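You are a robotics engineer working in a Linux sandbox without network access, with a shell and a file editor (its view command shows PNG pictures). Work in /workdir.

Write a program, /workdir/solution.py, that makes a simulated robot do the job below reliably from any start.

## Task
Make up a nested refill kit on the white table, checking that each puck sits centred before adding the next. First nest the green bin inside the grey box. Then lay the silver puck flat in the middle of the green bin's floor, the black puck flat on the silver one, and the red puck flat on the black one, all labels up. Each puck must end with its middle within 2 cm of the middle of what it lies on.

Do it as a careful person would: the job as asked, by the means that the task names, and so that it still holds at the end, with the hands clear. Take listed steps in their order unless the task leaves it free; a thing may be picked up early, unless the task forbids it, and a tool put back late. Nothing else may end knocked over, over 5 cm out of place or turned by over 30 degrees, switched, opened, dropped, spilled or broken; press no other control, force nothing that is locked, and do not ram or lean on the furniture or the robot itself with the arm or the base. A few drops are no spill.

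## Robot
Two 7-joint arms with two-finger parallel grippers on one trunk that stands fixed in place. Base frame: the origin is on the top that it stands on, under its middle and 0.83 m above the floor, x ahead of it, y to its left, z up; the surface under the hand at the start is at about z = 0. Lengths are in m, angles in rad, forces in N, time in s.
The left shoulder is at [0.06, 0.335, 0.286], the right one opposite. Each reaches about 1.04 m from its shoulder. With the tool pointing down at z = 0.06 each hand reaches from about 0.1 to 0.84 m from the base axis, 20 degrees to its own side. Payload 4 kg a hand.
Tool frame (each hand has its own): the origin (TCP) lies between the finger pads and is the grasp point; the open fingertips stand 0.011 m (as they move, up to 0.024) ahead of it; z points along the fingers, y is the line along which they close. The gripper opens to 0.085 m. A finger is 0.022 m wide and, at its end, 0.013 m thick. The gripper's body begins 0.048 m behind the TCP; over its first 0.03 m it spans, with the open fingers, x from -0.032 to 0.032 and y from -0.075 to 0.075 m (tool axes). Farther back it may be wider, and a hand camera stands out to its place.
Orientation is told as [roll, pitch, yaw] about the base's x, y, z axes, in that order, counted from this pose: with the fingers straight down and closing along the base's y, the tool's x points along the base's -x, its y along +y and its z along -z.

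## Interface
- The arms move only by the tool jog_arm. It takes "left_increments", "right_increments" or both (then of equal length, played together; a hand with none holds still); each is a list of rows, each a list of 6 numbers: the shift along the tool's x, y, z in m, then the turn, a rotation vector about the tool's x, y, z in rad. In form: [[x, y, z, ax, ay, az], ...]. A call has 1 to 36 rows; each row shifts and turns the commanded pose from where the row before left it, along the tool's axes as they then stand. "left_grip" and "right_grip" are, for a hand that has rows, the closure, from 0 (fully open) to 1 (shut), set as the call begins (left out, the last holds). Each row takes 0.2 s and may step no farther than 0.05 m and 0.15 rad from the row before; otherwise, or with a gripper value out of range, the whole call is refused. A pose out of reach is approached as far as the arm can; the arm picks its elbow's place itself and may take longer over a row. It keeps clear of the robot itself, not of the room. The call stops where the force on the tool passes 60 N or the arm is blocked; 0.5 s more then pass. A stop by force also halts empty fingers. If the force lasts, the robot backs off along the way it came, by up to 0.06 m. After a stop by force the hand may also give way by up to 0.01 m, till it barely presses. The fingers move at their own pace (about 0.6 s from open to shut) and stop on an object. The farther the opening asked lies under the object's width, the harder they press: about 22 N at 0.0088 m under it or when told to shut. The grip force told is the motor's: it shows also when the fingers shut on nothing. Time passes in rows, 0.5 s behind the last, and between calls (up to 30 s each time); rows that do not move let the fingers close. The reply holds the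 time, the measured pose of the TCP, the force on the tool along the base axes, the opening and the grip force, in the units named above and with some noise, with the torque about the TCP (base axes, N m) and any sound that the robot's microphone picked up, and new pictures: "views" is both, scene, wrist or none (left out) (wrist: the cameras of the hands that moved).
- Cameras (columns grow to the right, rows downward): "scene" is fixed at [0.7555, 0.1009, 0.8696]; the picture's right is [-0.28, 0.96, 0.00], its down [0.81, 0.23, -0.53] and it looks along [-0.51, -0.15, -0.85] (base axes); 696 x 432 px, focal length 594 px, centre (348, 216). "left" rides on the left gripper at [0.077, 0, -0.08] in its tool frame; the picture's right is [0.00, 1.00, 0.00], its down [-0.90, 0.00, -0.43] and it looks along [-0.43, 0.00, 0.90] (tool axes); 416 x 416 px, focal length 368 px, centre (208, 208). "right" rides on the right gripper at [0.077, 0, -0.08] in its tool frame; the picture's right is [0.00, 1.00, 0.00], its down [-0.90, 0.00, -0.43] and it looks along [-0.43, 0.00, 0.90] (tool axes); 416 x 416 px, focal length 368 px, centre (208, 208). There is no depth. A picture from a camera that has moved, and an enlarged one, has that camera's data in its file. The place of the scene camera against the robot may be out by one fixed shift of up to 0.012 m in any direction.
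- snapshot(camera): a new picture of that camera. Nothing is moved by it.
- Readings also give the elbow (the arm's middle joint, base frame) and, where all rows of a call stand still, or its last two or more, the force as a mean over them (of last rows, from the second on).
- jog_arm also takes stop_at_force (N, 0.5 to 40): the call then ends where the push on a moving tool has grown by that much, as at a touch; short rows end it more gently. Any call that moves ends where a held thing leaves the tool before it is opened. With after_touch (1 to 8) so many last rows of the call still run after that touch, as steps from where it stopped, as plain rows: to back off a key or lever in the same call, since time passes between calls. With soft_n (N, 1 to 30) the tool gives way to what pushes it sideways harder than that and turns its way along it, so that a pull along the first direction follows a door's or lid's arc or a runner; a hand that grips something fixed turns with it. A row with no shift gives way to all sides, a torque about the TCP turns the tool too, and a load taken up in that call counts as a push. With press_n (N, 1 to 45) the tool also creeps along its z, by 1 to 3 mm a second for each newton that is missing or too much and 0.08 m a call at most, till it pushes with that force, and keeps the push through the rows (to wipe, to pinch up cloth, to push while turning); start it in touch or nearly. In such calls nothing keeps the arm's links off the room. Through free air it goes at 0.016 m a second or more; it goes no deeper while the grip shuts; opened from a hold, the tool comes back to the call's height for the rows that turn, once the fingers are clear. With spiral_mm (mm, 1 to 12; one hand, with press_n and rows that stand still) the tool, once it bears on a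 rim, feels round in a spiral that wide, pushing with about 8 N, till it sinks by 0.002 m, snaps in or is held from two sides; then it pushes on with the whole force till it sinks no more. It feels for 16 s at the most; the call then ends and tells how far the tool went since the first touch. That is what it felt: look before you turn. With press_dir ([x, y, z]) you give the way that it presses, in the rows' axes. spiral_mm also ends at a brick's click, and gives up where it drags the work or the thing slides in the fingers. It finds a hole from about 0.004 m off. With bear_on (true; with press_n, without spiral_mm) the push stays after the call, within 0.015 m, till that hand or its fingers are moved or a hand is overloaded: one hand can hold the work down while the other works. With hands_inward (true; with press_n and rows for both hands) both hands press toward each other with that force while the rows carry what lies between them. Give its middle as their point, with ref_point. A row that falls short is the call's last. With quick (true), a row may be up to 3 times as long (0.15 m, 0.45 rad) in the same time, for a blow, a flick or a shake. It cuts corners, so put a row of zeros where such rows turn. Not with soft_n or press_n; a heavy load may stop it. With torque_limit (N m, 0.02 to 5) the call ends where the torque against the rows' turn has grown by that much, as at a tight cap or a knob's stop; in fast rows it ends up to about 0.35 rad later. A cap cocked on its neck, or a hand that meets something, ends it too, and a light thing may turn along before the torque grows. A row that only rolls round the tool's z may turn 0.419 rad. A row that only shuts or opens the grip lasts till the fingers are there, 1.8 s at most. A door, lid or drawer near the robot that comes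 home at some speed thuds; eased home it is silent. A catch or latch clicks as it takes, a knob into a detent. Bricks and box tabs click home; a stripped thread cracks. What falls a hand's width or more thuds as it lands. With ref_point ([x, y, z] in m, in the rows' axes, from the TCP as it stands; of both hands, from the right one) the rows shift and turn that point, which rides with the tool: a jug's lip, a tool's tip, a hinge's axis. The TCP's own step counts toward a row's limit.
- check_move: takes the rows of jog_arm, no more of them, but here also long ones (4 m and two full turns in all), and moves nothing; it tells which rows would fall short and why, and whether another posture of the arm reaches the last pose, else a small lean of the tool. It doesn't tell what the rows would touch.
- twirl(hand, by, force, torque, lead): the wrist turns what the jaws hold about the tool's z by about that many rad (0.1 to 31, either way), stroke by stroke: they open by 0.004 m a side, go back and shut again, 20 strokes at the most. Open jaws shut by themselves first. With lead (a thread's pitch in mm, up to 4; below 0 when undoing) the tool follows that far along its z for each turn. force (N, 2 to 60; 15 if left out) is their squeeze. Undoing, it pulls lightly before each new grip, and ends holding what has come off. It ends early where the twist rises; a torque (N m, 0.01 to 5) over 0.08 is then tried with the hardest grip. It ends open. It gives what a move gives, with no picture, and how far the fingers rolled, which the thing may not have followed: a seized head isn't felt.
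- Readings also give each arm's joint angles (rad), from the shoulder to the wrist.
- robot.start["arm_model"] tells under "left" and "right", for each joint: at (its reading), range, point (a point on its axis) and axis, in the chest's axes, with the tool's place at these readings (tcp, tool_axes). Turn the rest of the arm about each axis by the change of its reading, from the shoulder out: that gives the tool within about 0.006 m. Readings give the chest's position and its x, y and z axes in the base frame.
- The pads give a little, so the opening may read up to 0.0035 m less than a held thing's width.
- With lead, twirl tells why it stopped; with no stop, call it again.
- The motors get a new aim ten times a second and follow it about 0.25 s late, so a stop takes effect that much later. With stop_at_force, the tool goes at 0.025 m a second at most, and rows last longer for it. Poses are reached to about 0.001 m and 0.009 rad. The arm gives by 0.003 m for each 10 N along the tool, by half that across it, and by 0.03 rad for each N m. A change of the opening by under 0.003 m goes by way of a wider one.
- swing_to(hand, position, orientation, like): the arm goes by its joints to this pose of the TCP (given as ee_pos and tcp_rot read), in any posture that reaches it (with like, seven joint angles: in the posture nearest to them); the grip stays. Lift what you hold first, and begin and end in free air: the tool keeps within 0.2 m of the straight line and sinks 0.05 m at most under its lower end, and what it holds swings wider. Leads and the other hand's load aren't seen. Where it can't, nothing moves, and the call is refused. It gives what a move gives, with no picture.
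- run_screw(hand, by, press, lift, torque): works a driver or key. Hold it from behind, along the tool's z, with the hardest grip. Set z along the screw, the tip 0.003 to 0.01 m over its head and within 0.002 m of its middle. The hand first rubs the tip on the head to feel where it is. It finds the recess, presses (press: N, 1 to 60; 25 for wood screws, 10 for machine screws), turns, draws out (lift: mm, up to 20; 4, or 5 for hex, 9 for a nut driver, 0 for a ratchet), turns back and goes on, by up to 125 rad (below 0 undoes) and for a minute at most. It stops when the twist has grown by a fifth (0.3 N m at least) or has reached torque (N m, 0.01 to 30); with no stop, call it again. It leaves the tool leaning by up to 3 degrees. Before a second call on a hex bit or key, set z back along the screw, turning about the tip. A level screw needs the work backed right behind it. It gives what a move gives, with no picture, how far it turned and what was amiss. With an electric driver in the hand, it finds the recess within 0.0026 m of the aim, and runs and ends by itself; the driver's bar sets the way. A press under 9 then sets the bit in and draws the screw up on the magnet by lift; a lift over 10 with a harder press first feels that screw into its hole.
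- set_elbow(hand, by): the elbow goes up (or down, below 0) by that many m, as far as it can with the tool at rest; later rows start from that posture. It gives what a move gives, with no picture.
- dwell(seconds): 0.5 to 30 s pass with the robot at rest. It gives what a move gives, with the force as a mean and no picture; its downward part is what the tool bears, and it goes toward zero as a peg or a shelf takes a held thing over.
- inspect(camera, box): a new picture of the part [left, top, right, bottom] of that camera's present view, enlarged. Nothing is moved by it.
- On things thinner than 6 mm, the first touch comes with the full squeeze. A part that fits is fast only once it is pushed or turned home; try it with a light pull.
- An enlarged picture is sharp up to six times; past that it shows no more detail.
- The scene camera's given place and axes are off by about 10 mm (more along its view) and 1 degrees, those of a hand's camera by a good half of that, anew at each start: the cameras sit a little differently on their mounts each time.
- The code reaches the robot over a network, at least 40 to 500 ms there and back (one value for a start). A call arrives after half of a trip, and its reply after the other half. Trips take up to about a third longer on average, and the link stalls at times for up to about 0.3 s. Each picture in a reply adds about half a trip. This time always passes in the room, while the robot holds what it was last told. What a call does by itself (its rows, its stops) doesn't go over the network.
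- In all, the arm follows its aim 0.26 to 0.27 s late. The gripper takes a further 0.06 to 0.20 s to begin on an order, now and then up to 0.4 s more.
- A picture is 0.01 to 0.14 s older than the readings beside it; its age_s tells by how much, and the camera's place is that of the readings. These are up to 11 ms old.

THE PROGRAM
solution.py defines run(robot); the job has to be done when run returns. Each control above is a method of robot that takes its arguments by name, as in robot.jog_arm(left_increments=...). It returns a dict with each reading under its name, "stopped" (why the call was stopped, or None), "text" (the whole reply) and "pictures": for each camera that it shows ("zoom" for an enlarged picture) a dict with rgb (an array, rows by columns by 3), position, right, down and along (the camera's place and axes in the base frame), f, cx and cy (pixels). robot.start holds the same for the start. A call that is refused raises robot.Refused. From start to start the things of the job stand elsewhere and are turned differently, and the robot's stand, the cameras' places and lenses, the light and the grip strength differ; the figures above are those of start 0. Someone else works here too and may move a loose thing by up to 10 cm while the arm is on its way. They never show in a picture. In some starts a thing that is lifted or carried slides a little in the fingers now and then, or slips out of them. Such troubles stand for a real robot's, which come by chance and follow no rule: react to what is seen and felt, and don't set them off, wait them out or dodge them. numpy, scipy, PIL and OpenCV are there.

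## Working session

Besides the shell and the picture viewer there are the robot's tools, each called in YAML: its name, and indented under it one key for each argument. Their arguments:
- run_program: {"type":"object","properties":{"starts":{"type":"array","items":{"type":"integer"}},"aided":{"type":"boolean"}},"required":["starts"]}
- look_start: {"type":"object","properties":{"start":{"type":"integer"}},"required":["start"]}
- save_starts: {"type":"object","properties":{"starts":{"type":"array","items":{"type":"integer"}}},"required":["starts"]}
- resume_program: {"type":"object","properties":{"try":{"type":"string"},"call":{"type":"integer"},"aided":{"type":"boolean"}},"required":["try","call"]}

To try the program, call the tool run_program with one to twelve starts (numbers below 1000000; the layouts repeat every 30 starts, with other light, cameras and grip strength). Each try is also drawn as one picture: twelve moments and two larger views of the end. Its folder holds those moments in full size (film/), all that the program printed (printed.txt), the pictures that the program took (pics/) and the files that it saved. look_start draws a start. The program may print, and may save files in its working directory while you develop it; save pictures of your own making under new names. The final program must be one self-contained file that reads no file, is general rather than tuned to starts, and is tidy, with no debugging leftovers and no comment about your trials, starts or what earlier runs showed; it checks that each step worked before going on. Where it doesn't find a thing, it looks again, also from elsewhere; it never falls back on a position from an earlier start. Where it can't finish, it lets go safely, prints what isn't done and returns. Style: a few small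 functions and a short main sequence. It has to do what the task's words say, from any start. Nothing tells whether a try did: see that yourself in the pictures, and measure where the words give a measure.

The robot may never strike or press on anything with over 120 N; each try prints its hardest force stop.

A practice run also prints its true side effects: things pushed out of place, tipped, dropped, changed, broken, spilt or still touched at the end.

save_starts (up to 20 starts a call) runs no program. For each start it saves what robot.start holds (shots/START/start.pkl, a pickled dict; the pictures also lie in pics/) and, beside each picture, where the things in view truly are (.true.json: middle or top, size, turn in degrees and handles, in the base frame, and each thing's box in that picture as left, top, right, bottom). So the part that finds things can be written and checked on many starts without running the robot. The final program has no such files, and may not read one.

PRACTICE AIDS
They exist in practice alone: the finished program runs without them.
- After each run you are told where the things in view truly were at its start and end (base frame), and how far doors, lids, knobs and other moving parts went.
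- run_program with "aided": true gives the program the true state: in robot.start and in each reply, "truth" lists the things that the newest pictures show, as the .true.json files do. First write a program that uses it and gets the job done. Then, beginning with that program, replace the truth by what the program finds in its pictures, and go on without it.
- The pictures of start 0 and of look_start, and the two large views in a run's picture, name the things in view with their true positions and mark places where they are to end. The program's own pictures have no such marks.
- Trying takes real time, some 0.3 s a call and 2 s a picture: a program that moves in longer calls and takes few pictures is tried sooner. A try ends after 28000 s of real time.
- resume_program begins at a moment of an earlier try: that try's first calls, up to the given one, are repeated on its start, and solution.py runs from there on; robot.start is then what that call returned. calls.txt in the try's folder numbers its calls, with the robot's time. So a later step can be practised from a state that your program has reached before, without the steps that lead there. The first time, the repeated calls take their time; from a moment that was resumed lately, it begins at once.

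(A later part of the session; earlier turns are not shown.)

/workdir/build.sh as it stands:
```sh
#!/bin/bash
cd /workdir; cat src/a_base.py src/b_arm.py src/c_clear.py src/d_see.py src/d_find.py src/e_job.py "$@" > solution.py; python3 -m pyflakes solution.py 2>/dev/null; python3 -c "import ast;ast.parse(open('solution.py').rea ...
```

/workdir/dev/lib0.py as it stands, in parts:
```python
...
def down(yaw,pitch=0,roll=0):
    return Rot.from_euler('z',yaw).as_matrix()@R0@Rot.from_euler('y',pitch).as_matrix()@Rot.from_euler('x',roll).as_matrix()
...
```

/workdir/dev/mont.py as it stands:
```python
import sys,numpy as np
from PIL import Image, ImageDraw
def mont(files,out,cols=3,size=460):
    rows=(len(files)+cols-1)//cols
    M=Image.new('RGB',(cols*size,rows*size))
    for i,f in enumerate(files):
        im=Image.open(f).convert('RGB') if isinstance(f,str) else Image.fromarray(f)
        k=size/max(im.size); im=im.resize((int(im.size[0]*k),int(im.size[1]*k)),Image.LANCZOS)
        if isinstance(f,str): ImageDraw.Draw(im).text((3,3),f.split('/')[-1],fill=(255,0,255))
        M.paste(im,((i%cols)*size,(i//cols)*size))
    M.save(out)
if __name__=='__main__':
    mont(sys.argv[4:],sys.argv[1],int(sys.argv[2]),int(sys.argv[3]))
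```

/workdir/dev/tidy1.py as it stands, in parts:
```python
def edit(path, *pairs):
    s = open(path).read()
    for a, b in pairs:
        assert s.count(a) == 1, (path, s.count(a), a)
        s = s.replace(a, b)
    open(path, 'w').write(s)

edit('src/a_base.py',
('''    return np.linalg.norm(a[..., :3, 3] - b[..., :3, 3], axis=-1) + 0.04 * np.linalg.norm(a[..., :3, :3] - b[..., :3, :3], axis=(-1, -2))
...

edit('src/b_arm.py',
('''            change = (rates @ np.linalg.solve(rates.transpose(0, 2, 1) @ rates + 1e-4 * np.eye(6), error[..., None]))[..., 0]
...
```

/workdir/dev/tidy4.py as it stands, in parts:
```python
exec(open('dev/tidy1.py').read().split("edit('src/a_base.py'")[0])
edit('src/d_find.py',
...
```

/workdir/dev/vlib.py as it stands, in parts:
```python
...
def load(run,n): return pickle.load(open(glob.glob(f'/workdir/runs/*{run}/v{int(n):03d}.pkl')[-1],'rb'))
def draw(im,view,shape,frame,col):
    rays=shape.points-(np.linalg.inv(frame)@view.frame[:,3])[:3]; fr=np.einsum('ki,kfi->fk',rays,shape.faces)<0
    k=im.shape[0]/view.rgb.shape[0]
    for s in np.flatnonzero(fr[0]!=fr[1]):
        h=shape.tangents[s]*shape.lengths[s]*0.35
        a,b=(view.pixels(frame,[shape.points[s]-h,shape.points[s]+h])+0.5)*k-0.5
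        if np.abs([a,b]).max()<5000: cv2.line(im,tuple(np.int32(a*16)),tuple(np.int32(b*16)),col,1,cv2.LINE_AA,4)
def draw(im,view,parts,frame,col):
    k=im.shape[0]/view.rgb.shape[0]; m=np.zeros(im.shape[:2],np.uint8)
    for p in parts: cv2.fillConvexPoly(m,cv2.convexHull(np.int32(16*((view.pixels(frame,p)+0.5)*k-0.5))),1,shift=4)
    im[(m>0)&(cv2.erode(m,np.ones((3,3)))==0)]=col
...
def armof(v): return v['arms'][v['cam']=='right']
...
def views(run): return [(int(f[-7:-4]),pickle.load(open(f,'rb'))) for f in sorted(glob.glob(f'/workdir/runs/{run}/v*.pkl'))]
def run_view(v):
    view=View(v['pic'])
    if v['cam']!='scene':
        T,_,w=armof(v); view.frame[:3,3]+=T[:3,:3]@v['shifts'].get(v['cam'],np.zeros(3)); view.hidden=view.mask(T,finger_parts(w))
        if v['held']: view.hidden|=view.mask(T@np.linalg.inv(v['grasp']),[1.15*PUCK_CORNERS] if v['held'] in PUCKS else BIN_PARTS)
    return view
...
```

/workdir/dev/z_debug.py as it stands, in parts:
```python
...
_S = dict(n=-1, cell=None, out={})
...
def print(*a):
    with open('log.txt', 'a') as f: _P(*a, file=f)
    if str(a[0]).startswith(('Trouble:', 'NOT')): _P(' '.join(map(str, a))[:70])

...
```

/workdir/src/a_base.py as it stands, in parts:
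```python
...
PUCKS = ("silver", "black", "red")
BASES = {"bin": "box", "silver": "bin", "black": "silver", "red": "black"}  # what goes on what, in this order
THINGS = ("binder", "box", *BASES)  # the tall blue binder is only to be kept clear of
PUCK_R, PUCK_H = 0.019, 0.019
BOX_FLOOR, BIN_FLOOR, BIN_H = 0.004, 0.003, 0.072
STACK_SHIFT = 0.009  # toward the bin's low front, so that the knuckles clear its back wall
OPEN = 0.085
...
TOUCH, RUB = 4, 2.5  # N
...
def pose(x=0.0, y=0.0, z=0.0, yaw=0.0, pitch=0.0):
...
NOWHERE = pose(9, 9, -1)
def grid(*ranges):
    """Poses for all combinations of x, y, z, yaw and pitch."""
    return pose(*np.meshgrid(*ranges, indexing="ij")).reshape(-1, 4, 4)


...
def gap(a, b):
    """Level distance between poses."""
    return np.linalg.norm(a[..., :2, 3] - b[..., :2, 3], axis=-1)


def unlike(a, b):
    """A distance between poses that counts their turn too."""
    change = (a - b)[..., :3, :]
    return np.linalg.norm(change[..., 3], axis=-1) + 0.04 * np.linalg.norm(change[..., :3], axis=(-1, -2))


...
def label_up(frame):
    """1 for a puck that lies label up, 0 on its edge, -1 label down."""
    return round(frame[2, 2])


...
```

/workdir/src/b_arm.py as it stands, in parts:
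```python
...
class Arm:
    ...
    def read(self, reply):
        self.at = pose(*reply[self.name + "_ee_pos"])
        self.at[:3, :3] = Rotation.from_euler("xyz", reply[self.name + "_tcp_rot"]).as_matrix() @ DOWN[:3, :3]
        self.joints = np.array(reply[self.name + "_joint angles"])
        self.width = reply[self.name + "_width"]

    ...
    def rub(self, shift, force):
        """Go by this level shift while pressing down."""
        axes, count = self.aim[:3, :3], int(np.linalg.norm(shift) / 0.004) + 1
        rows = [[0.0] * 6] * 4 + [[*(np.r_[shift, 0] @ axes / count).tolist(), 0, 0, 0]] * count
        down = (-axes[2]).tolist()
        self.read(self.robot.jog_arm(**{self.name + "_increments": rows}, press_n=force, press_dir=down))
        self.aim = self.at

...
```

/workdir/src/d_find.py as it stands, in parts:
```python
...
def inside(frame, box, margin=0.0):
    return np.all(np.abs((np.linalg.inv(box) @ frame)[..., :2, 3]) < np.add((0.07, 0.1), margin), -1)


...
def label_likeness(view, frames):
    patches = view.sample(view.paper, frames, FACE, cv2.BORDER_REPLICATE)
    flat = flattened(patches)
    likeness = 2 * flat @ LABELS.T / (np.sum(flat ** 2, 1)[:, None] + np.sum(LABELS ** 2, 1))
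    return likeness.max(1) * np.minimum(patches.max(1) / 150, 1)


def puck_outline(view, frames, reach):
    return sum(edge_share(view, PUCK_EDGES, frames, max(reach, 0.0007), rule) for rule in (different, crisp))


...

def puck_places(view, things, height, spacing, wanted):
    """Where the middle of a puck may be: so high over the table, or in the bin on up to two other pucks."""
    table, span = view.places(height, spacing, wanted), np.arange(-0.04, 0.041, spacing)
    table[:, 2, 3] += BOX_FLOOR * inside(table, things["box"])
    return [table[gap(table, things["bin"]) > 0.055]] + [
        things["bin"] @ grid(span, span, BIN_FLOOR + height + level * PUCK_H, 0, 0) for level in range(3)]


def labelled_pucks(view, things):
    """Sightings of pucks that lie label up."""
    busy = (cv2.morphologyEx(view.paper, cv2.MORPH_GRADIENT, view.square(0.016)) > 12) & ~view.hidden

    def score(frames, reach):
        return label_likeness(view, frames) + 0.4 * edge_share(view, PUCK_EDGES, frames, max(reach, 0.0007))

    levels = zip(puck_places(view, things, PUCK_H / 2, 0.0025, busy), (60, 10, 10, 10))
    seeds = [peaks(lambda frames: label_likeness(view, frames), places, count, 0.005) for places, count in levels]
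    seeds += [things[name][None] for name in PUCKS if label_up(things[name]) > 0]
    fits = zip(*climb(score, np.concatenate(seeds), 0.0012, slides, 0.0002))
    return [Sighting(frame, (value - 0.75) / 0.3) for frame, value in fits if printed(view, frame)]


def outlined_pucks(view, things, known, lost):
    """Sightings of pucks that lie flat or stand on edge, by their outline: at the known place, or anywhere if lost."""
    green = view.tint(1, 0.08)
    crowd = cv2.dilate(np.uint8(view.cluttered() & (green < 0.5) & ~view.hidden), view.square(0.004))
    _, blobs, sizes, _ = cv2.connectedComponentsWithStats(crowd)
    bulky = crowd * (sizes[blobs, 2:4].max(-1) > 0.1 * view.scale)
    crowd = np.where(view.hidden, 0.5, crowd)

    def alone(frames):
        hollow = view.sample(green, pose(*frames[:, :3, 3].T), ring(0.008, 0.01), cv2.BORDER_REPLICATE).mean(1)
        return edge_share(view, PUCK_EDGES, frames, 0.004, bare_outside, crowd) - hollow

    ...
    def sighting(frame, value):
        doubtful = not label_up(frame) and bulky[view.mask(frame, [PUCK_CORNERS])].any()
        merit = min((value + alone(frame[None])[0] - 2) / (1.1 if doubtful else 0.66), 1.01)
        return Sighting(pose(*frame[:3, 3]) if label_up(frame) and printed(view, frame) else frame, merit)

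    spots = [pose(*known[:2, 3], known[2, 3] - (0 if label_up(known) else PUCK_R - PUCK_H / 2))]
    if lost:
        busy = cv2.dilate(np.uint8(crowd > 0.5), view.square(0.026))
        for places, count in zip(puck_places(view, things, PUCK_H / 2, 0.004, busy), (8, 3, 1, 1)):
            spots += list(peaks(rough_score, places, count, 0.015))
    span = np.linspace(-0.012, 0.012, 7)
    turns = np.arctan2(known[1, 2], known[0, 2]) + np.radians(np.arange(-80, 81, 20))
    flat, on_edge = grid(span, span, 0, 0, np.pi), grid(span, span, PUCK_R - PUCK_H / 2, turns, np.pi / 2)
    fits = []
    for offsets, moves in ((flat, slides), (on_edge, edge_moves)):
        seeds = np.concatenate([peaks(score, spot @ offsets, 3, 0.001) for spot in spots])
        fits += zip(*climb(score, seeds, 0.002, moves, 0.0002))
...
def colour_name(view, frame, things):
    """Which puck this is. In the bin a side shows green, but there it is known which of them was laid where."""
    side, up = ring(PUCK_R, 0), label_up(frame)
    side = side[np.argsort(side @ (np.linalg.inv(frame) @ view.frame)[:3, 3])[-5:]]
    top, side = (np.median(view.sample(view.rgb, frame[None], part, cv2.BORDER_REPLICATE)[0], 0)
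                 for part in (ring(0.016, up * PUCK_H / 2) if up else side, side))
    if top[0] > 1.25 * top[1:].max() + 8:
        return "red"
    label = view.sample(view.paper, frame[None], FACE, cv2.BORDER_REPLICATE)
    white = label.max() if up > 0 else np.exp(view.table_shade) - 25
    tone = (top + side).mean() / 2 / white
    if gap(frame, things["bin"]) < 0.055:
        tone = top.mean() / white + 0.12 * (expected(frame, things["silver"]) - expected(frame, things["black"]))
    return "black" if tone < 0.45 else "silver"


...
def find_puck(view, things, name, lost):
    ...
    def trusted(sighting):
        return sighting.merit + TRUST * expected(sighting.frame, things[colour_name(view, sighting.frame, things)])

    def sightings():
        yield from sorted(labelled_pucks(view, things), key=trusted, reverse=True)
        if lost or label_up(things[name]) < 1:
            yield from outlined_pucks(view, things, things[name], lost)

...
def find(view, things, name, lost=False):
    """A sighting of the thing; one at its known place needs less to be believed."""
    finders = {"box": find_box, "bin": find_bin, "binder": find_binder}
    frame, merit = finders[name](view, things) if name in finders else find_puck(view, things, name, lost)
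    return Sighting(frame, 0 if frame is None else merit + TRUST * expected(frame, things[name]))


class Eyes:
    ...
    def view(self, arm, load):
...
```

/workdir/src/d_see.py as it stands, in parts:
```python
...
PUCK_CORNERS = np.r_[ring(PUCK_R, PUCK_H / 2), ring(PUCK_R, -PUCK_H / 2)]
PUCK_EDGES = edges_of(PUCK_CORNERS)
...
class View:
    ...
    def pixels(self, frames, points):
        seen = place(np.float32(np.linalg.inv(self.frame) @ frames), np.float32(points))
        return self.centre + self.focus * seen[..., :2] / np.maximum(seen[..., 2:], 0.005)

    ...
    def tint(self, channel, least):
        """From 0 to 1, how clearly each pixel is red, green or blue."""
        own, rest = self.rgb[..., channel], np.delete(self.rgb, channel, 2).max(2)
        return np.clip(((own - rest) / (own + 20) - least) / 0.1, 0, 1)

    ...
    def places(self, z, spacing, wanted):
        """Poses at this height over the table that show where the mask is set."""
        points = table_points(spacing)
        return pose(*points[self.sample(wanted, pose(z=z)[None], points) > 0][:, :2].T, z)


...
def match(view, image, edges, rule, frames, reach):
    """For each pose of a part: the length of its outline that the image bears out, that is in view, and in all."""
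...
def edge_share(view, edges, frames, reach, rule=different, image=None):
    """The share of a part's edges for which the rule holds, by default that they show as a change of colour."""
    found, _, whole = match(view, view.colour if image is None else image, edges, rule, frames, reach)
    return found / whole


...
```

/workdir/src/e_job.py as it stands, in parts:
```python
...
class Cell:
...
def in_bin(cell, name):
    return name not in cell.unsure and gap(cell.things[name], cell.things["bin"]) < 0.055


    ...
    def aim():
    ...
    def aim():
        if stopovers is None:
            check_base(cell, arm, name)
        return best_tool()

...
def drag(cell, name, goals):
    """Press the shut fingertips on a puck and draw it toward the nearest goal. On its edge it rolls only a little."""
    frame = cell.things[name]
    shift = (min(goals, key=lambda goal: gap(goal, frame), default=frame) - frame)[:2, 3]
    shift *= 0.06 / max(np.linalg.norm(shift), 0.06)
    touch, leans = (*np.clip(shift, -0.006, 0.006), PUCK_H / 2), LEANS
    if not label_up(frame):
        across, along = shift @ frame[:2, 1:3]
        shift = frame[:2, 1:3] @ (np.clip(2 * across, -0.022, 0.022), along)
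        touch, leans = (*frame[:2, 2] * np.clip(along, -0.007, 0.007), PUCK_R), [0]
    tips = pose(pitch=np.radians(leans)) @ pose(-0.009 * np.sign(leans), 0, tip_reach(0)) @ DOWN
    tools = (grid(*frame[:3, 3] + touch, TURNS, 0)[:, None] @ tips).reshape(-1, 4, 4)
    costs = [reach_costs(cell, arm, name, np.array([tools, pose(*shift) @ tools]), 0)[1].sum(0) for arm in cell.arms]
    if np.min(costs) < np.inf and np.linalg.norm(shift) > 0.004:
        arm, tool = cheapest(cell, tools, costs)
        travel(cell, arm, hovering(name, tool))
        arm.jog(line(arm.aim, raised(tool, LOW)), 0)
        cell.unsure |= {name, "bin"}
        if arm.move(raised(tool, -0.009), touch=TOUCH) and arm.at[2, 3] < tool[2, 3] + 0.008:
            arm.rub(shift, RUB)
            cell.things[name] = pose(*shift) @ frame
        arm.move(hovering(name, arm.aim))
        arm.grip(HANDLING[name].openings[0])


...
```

View /workdir/dev/m.png

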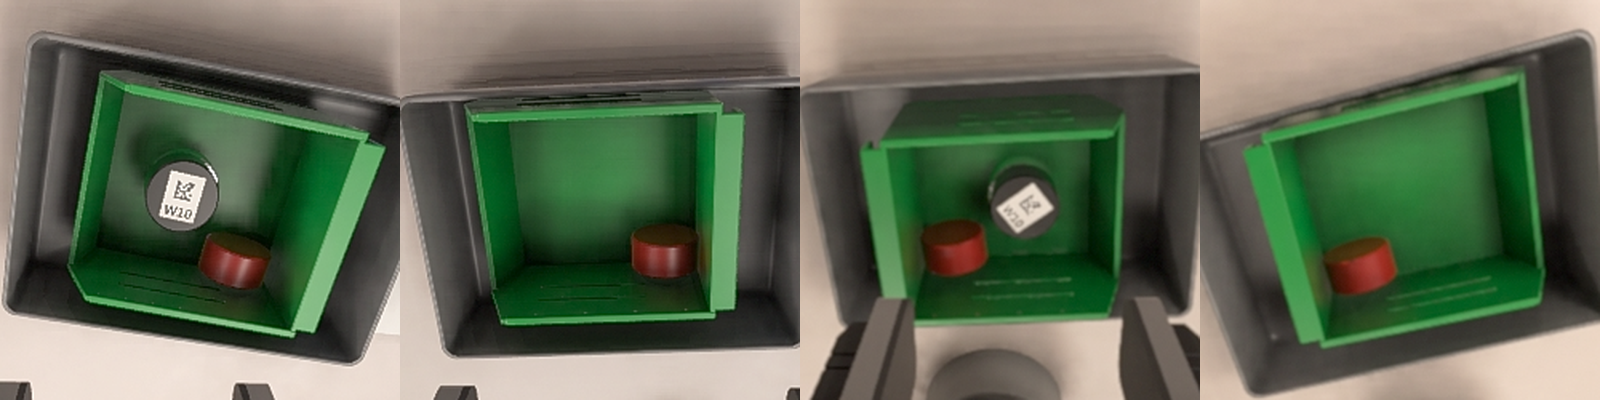

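```bash
cd /workdir && cat > dev/t44.py <<'EOF'
exec(open('/workdir/dev/vlib.py').read())
import re
for run in [r.split('/')[-1] for r in sorted(glob.glob('/workdir/runs/01[67]_*')+glob.glob('/workdir/runs/020_*'))]:
    L=open(f'/workdir/runs/{run}/log.txt').read().splitlines(); V=None
    for i,l in enumerate(L):
        if not l.startswith('drag'): continue
        V=V or views(run); name=l.split()[1]; call=int(l.split()[-1])
        rub=L[i+1] if 'rub' in L[i+1] else None
        if not rub: print(run[2:],l[:60],'no rub'); continue
        sh=np.array(re.findall(r'\[(.*?)\]',rub)[0].split(),float)
        def state(vs):
            o={}
            for n,v in vs:
                for k in(name,'bin','box',name+'_tilt'):
                    if k in v['out'] and k not in o: o[k]=v['out'][k]
            return o
        pre=[x for x in V if x[1]['call']<=call][::-1]; a=state(pre); b=state([x for x in V if x[1]['call']>call][:3])
        if not all(k in b for k in(name,'bin')): print(run[2:],l[:60],'?'); continue
        rel=lambda s:np.round(1000*(np.linalg.inv(s['bin'])@s[name])[:2,3]).astype(int)
        ax=(np.linalg.inv(a['bin'])@[x for x in V if x[1]['call']>call][0][1]['known'][name])[:2,2]
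        print(run[2:],name,'tilt',a[name+'_tilt'],'->',b[name+'_tilt'],rel(a),'->',rel(b),'shift',np.round(1000*sh@a['bin'][:2,:2]).astype(int),'axis',np.round(ax,1),'bin moved %.0f'%(1000*gap(a['bin'],b['bin'])))
EOF
python3 dev/t44.py
```

```text
6_start120 drag red up0 in bin [-0.031  0.037  0.022] call 152 no rub
6_start120 red tilt 0 -> 0 [-32  27] -> [-9  5] shift [ 24 -22] axis [0. 0.] bin moved 0
6_start122 drag red up-1 in bin [ 0.029 -0.001  0.012] call 100 no rub
6_start122 drag red up-1 in bin [ 0.028 -0.003  0.012] call 106 no rub
6_start122 drag red up-1 in bin [ 0.027 -0.003  0.012] call 111 no rub
6_start122 drag red up-1 in bin [ 0.028 -0.004  0.012] call 116 no rub
6_start125 red tilt 90 -> 90 [ 33 -26] -> [ 32 -24] shift [-5 30] axis [ 0.2 -1. ] bin moved 15
6_start125 red tilt 90 -> 90 [ 32 -24] -> [ 33 -25] shift [-3 29] axis [ 0.1 -1. ] bin moved 1
6_start125 red tilt 90 -> 90 [ 33 -25] -> [ 33 -25] shift [-5 30] axis [ 0.2 -1. ] bin moved 0
6_start125 drag red up0 in bin [ 0.032 -0.024  0.022] call 152 ?
6_start126 red tilt 180 -> 180 [-31  27] -> [-13   3] shift [ 18 -26] axis [ 0. -0.] bin moved 1
6_start129 red tilt 90 -> 90 [40 19] -> [42 19] shift [-30   2] axis [ 1.  -0.1] bin moved 26
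6_start129 red tilt 90 -> 90 [35 18] -> [36 18] shift [-30   0] axis [1. 0.] bin moved 25
6_start129 red tilt 90 -> 90 [32 15] -> [32 15] shift [-30   0] axis [ 1. -0.] bin moved 9
6_start129 drag red up0 in bin [0.029 0.009 0.041] call 202 no rub
6_start130 black tilt 90 -> 60 [-37  -2] -> [-29   4] shift [24 18] axis [0.8 0.6] bin moved 0
6_start130 drag black up0 in bin [-0.024  0.006  0.015] call 83 no rub
6_start130 drag black up0 in bin [-0.027  0.002  0.015] call 94 no rub
6_start130 drag black up0 in bin [-0.027  0.002  0.015] call 105 no rub
6_start133 black tilt 90 -> 90 [-23  30] -> [-32  24] shift [ 19 -24] axis [ 0.6 -0.8] bin moved 0
6_start133 drag black up0 in bin [-0.029  0.02   0.041] call 99 no rub
6_start133 black tilt 90 -> 90 [-32  24] -> [-15   1] shift [ 20 -23] axis [ 0.7 -0.7] bin moved 0
6_start133 drag black up0 in bin [-0.015 -0.     0.022] call 122 ?
6_start143 silver tilt 90 -> 180 [-11  27] -> [ 9 22] shift [30 -5] axis [ 1.  -0.2] bin moved 11
6_start143 silver tilt 180 -> 180 [ 9 22] -> [-6  3] shift [-17 -21] axis [-0. -0.] bin moved 1
7_start121 black tilt 0 -> 36 [-23   6] -> [-36  27] shift [-14  25] axis [0. 0.] bin moved 0
7_start121 silver tilt 0 -> 0 [-10   1] -> [-13   0] shift [-4  1] axis [0. 0.] bin moved 0
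7_start121 drag black up0 in bin [0.017 0.038 0.022] call 230 no rub
7_start121 red tilt 180 -> 180 [ 33 -20] -> [ 0 -3] shift [-36  17] axis [0. 0.] bin moved 0
7_start121 black tilt 90 -> 90 [ 5 40] -> [16 37] shift [22 -8] axis [-0.  1.] bin moved 2
7_start121 red tilt 180 -> 180 [ 0 -3] -> [-8  1] shift [-8  6] axis [0. 0.] bin moved 2
7_start121 drag black up0 in bin [0.014 0.038 0.022] call 281 no rub
7_start122 silver tilt 0 -> 0 [ 0 26] -> [-6 -8] shift [ -8 -36] axis [0. 0.] bin moved 0
7_start125 silver tilt 0 -> 0 [-15 -11] -> [-11  -5] shift [6 9] axis [0. 0.] bin moved 1
7_start125 silver tilt 90 -> 90 [-27  13] -> [-26  13] shift [ 21 -13] axis [0.8 0.5] bin moved 1
7_start126 drag silver up1 in bin [0.031 0.038 0.05 ] call 50 no rub
7_start126 silver tilt 180 -> 180 [25 23] -> [-7  2] shift [-34 -23] axis [0. 0.] bin moved 0
7_start128 drag black up0 in bin [0.019 0.023 0.022] call 87 no rub
7_start128 black tilt 180 -> 180 [22 27] -> [ 7 15] shift [-31 -24] axis [0. 0.] bin moved 1
7_start128 black tilt 180 -> 180 [ 7 15] -> [-8  0] shift [-16 -16] axis [0. 0.] bin moved 0
7_start129 red tilt 90 -> 90 [-13  31] -> [-15  -4] shift [ -3 -38] axis [ 0.5 -0.9] bin moved 0
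7_start129 red tilt 90 -> 90 [-15  -4] -> [-7 -3] shift [11  3] axis [ 0.5 -0.9] bin moved 0
7_start130 black tilt 113 -> 90 [-35  28] -> [-36  29] shift [-4  4] axis [0.6 0.8] bin moved 0
7_start130 silver tilt 0 -> 0 [-5 -2] -> [-13   0] shift [-8  2] axis [0. 0.] bin moved 0
7_start130 black tilt 90 -> 90 [-36  29] -> [-19  15] shift [ 17 -14] axis [-0.7 -0.8] bin moved 0
7_start130 black tilt 90 -> 90 [-19  15] -> [-7  5] shift [ 12 -10] axis [ 0.7 -0.7] bin moved 0
7_start130 drag black up0 in bin [-0.007  0.001  0.022] call 150 ?
7_start132 drag red up1 in bin [0.035 0.015 0.012] call 139 no rub
7_start132 silver tilt 0 -> 0 [-8  1] -> [-15   1] shift [-7  0] axis [0. 0.] bin moved 0
7_start132 drag red up1 in bin [0.028 0.016 0.012] call 153 no rub
7_start132 silver tilt 0 -> 0 [-15   1] -> [-9 -1] shift [ 7 -2] axis [0. 0.] bin moved 0
7_start132 red tilt 0 -> 0 [29 14] -> [-8  0] shift [-37 -15] axis [0. 0.] bin moved 0
7_start133 drag red up1 in bin [-0.03  -0.013  0.013] call 186 no rub
7_start133 drag silver up1 in bin [-0.006 -0.     0.013] call 186 no rub
7_start133 drag red up1 in bin [-0.03  -0.011  0.013] call 189 no rub
7_start133 drag silver up1 in bin [-0.006 -0.     0.013] call 189 no rub
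7_start133 drag red up-1 in bin [-0.03  -0.011  0.013] call 192 no rub
7_start133 drag silver up1 in bin [-0.006 -0.     0.013] call 192 no rub
7_start133 drag red up1 in bin [-0.03  -0.011  0.013] call 195 no rub
7_start133 drag silver up1 in bin [-0.006 -0.     0.013] call 195 no rub
7_start136 silver tilt 0 -> 0 [13 19] -> [-9  2] shift [-22 -17] axis [0. 0.] bin moved 0
7_start139 black tilt 90 -> 90 [ -7 -34] -> [-19   2] shift [-12  37] axis [0.3 1. ] bin moved 0
7_start139 black tilt 90 -> 90 [-19   2] -> [-7 -6] shift [ 20 -11] axis [0.3 1. ] bin moved 0
7_start143 black tilt 180 -> 180 [28 27] -> [-8  0] shift [-39 -30] axis [ 0. -0.] bin moved 0
0_start168 black tilt 90 -> 90 [-12 -32] -> [-8  6] shift [ 4 37] axis [ 0.5 -0.9] bin moved 0
0_start169 red tilt 55 -> 0 [ 9 29] -> [-21 -15] shift [-29 -32] axis [0. 0.] bin moved 1
0_start169 red tilt 0 -> 0 [-21 -15] -> [-10  -1] shift [13 16] axis [0. 0.] bin moved 1
0_start170 red tilt 90 -> 90 [ 28 -34] -> [ 34 -34] shift [-21  29] axis [-0.1 -1. ] bin moved 10
0_start170 red tilt 90 -> 90 [ 34 -34] -> [ 31 -35] shift [-21  31] axis [-0. -1.] bin moved 26
0_start170 red tilt 90 -> 90 [ 31 -35] -> [ 31 -34] shift [-20  31] axis [-0. -1.] bin moved 22
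0_start170 drag red up0 in bin [ 0.025 -0.029  0.019] call 165 ?
0_start171 silver tilt 0 -> 0 [-24   7] -> [-9  3] shift [16 -5] axis [0. 0.] bin moved 1
0_start171 black tilt 0 -> 0 [-11   0] -> [-14  14] shift [-7 22] axis [0. 0.] bin moved 0
0_start171 drag silver up1 in bin [-0.009 -0.     0.013] call 121 no rub
0_start171 black tilt 0 -> 0 [-10  -6] -> [-10  -7] shift [ -6 -22] axis [0. 0.] bin moved 20
0_start171 drag silver up1 in bin [-0.009 -0.     0.013] call 175 no rub
0_start172 drag black up0 in bin [ 0.022 -0.02   0.022] call 100 no rub
0_start172 black tilt 180 -> 180 [ 20 -23] -> [-6 -2] shift [-28  21] axis [0. 0.] bin moved 0
0_start173 red tilt 90 -> 90 [31 30] -> [32 30] shift [-19 -32] axis [ 0.1 -1. ] bin moved 26
0_start173 red tilt 90 -> 90 [32 30] -> [29 31] shift [-20 -27] axis [-0.1  1. ] bin moved 28
0_start173 red tilt 90 -> 90 [29 31] -> [31 31] shift [-20 -28] axis [-0.1  1. ] bin moved 28
0_start173 drag red up0 in bin [0.031 0.028 0.022] call 161 ?
0_start174 silver tilt 0 -> 0 [ 34 -13] -> [ 1 -6] shift [-41   8] axis [0. 0.] bin moved 0
0_start174 silver tilt 0 -> 0 [ 1 -6] -> [-7 -4] shift [-10   3] axis [0. 0.] bin moved 0
0_start175 silver tilt 0 -> 0 [  4 -29] -> [-7 -3] shift [-11  29] axis [0. 0.] bin moved 0
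0_start176 black tilt 0 -> 0 [31 19] -> [-12  -7] shift [-43 -27] axis [0. 0.] bin moved 0
0_start177 red tilt 90 -> 90 [27 27] -> [18 24] shift [-34 -13] axis [ 1.  -0.3] bin moved 13
0_start177 red tilt 90 -> 90 [18 24] -> [15 24] shift [-25 -16] axis [ 1.  -0.3] bin moved 20
0_start177 red tilt 90 -> 90 [15 24] -> [-3  8] shift [-22 -17] axis [ 1.  -0.3] bin moved 0
0_start179 silver tilt 180 -> 180 [-24  20] -> [-8 -1] shift [ 15 -21] axis [0. 0.] bin moved 0
```

```bash
cd /workdir && cat > dev/mkresume.py <<'EOF'
"""Write a harness that takes up a logged try from a given view on."""
import sys,pickle,numpy as np
run,n=sys.argv[1],int(sys.argv[2]); st=int(run.split('start')[1])
v=pickle.load(open(f'/workdir/runs/{run}/v{n:03d}.pkl','rb')); w=pickle.load(open(f'/workdir/runs/{run}/v{n+1:03d}.pkl','rb'))
s=pickle.load(open(f'/workdir/shots/{st}/start.pkl','rb'))
known={k:f.tolist() for k,f in v['known'].items()}
known.update({k:w['known'][k].tolist() for k in sys.argv[3:]})
print(f'''
_MODEL = {dict(arm_model=s['arm_model'], **{'chest position': list(s['chest position'])})!r}
_KNOWN, _SHIFTS = {known!r}, { {k:x.tolist() for k,x in v['shifts'].items()}!r}
def survey(cell):
    cell.things = {{k: np.array(f) for k, f in _KNOWN.items()}}; cell.laid = set(BASES)
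    cell.eyes.shifts = {{k: np.array(x) for k, x in _SHIFTS.items()}}; cell.eyes.pad_views = dict(left=[0] * 4, right=[0] * 4); cell.eyes.clutter[:] = 0
    _S['last'] = dict(cell.things)
_run2 = run
def run(robot):
    robot.start.update(_MODEL); _run2(robot)
''')
EOF
ls shots | tr '\n' ' '; sed -n 120,127p runs/020_start173/calls.txt;  sed -n 126,131p runs/020_start170/calls.txt
```

```text
0 1 10 11 12 13 14 15 16 17 18 19 2 20 21 22 23 24 25 26 27 28 29 3 4 5 6 7 8 9 120 276.6 s jog_arm
121 278.0 s jog_arm
122 281.7 s jog_arm
123 282.9 s jog_arm
124 284.6 s jog_arm
125 284.7 s snapshot
126 296.0 s jog_arm
127 297.3 s jog_arm
126 317.4 s jog_arm
127 318.5 s jog_arm
128 320.2 s jog_arm
129 320.4 s snapshot
130 330.7 s jog_arm
131 332.1 s jog_arm
```

save_starts:
  starts: [170,173]

```text
shots/170: start.pkl, pics/000_scene.true.json, pics/000_right.true.json, pics/000_left.true.json
shots/173: start.pkl, pics/000_scene.true.json, pics/000_right.true.json, pics/000_left.true.json
```

```bash
cd /workdir && cat > dev/tidy5.py <<'EOF'
exec(open('dev/tidy1.py').read().split("edit('src/a_base.py'")[0])
edit('src/b_arm.py',
('''        """Go by this level shift while pressing down."""
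        axes, count = self.aim[:3, :3], int(np.linalg.norm(shift) / 0.004) + 1
        rows = [[0.0] * 6] * 4 + [[*(np.r_[shift, 0] @ axes / count).tolist(), 0, 0, 0]] * count
''', '''        """Go slowly by this level shift while pressing down."""
        axes = self.aim[:3, :3]
        rows = [[0.0] * 6] * 6 + [[*(np.r_[shift, 0] @ axes / 30).tolist(), 0, 0, 0]] * 30
'''))
edit('src/e_job.py',
('''            arm.rub(shift, RUB)
''', '''            arm.rub(shift, RUB if label_up(frame) else RUB / 2)
'''))
EOF
python3 dev/tidy5.py; python3 dev/mkresume.py 020_start173 33 silver > dev/z_res173.py; python3 dev/mkresume.py 020_start170 34 silver > dev/z_res170.py; ./build.sh dev/z_debug.py dev/z_res173.py
```

```text
 1472  8902 72673 solution.py
```

resume_program:
  try: "020_start173"
  call: 125
  aided: true

```text
start 173: the program ran to its end; ended at 521 s after 83 calls; force stops 0; side effects: red puck was dropped, not set down; picture: runs/022_start173/film.png
truly, at the start (base frame, m): parts bin middle [0.301, 0.335, 0.036], turned 0.0 degrees; spare box top [0.169, 0.065, 0.004], turned -153.0 degrees; puck middle [0.403, -0.207, 0.01], turned -147.0 degrees; first green parts bin top [0.3, 0.335, 0.003], turned 0.0 degrees; puck middle [0.294, -0.393, 0.01], turned -134.0 degrees; puck middle [0.385, -0.416, 0.01], turned 52.0 degrees; cross screwdriver middle [0.51, -0.195, 0.015], turned -84.0 degrees; hex key set middle [0.55, -0.5, 0.014], turned -100.0 degrees; parts box middle [0.169, 0.065, 0.03], turned -153.0 degrees; ring binder middle [0.55, 0.4, 0.159], turned -90.0 degrees
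truly, at the end (base frame, m): parts bin middle [0.168, 0.06, 0.04], turned 115.0 degrees; puck middle [0.391, -0.203, 0.01], turned -132.0 degrees; puck middle [0.344, 0.149, 0.01], turned -160.0 degrees; puck middle [0.144, 0.064, 0.017], turned 109.0 degrees
truly, parts that move: spray bottle trigger turns from 0 (shut) to 20 (open) degrees: -0 at the start, -0 to -0 on the way, -0 at the end
Trouble: the red was out of the fingers' reach
Trouble: the red was out of the fingers' reach
Trouble: the red cannot be taken as planned
Trouble: the red was out of the fingers' reach
Trouble: the red cannot be taken as planned
Trouble: the red was out of the fingers' reach
Trouble: the red cannot be taken as planned
Trouble: the red was out of the fingers' reach
Trouble: the red cannot be taken as planned
Trouble: the red was out of the fingers' reach
NOT DONE: the bin does not sit on the box.
NOT DONE: the silver does not sit on the bin.
NOT DONE: the black does not sit on the silver.
NOT DONE: the red does not sit on the black.
```

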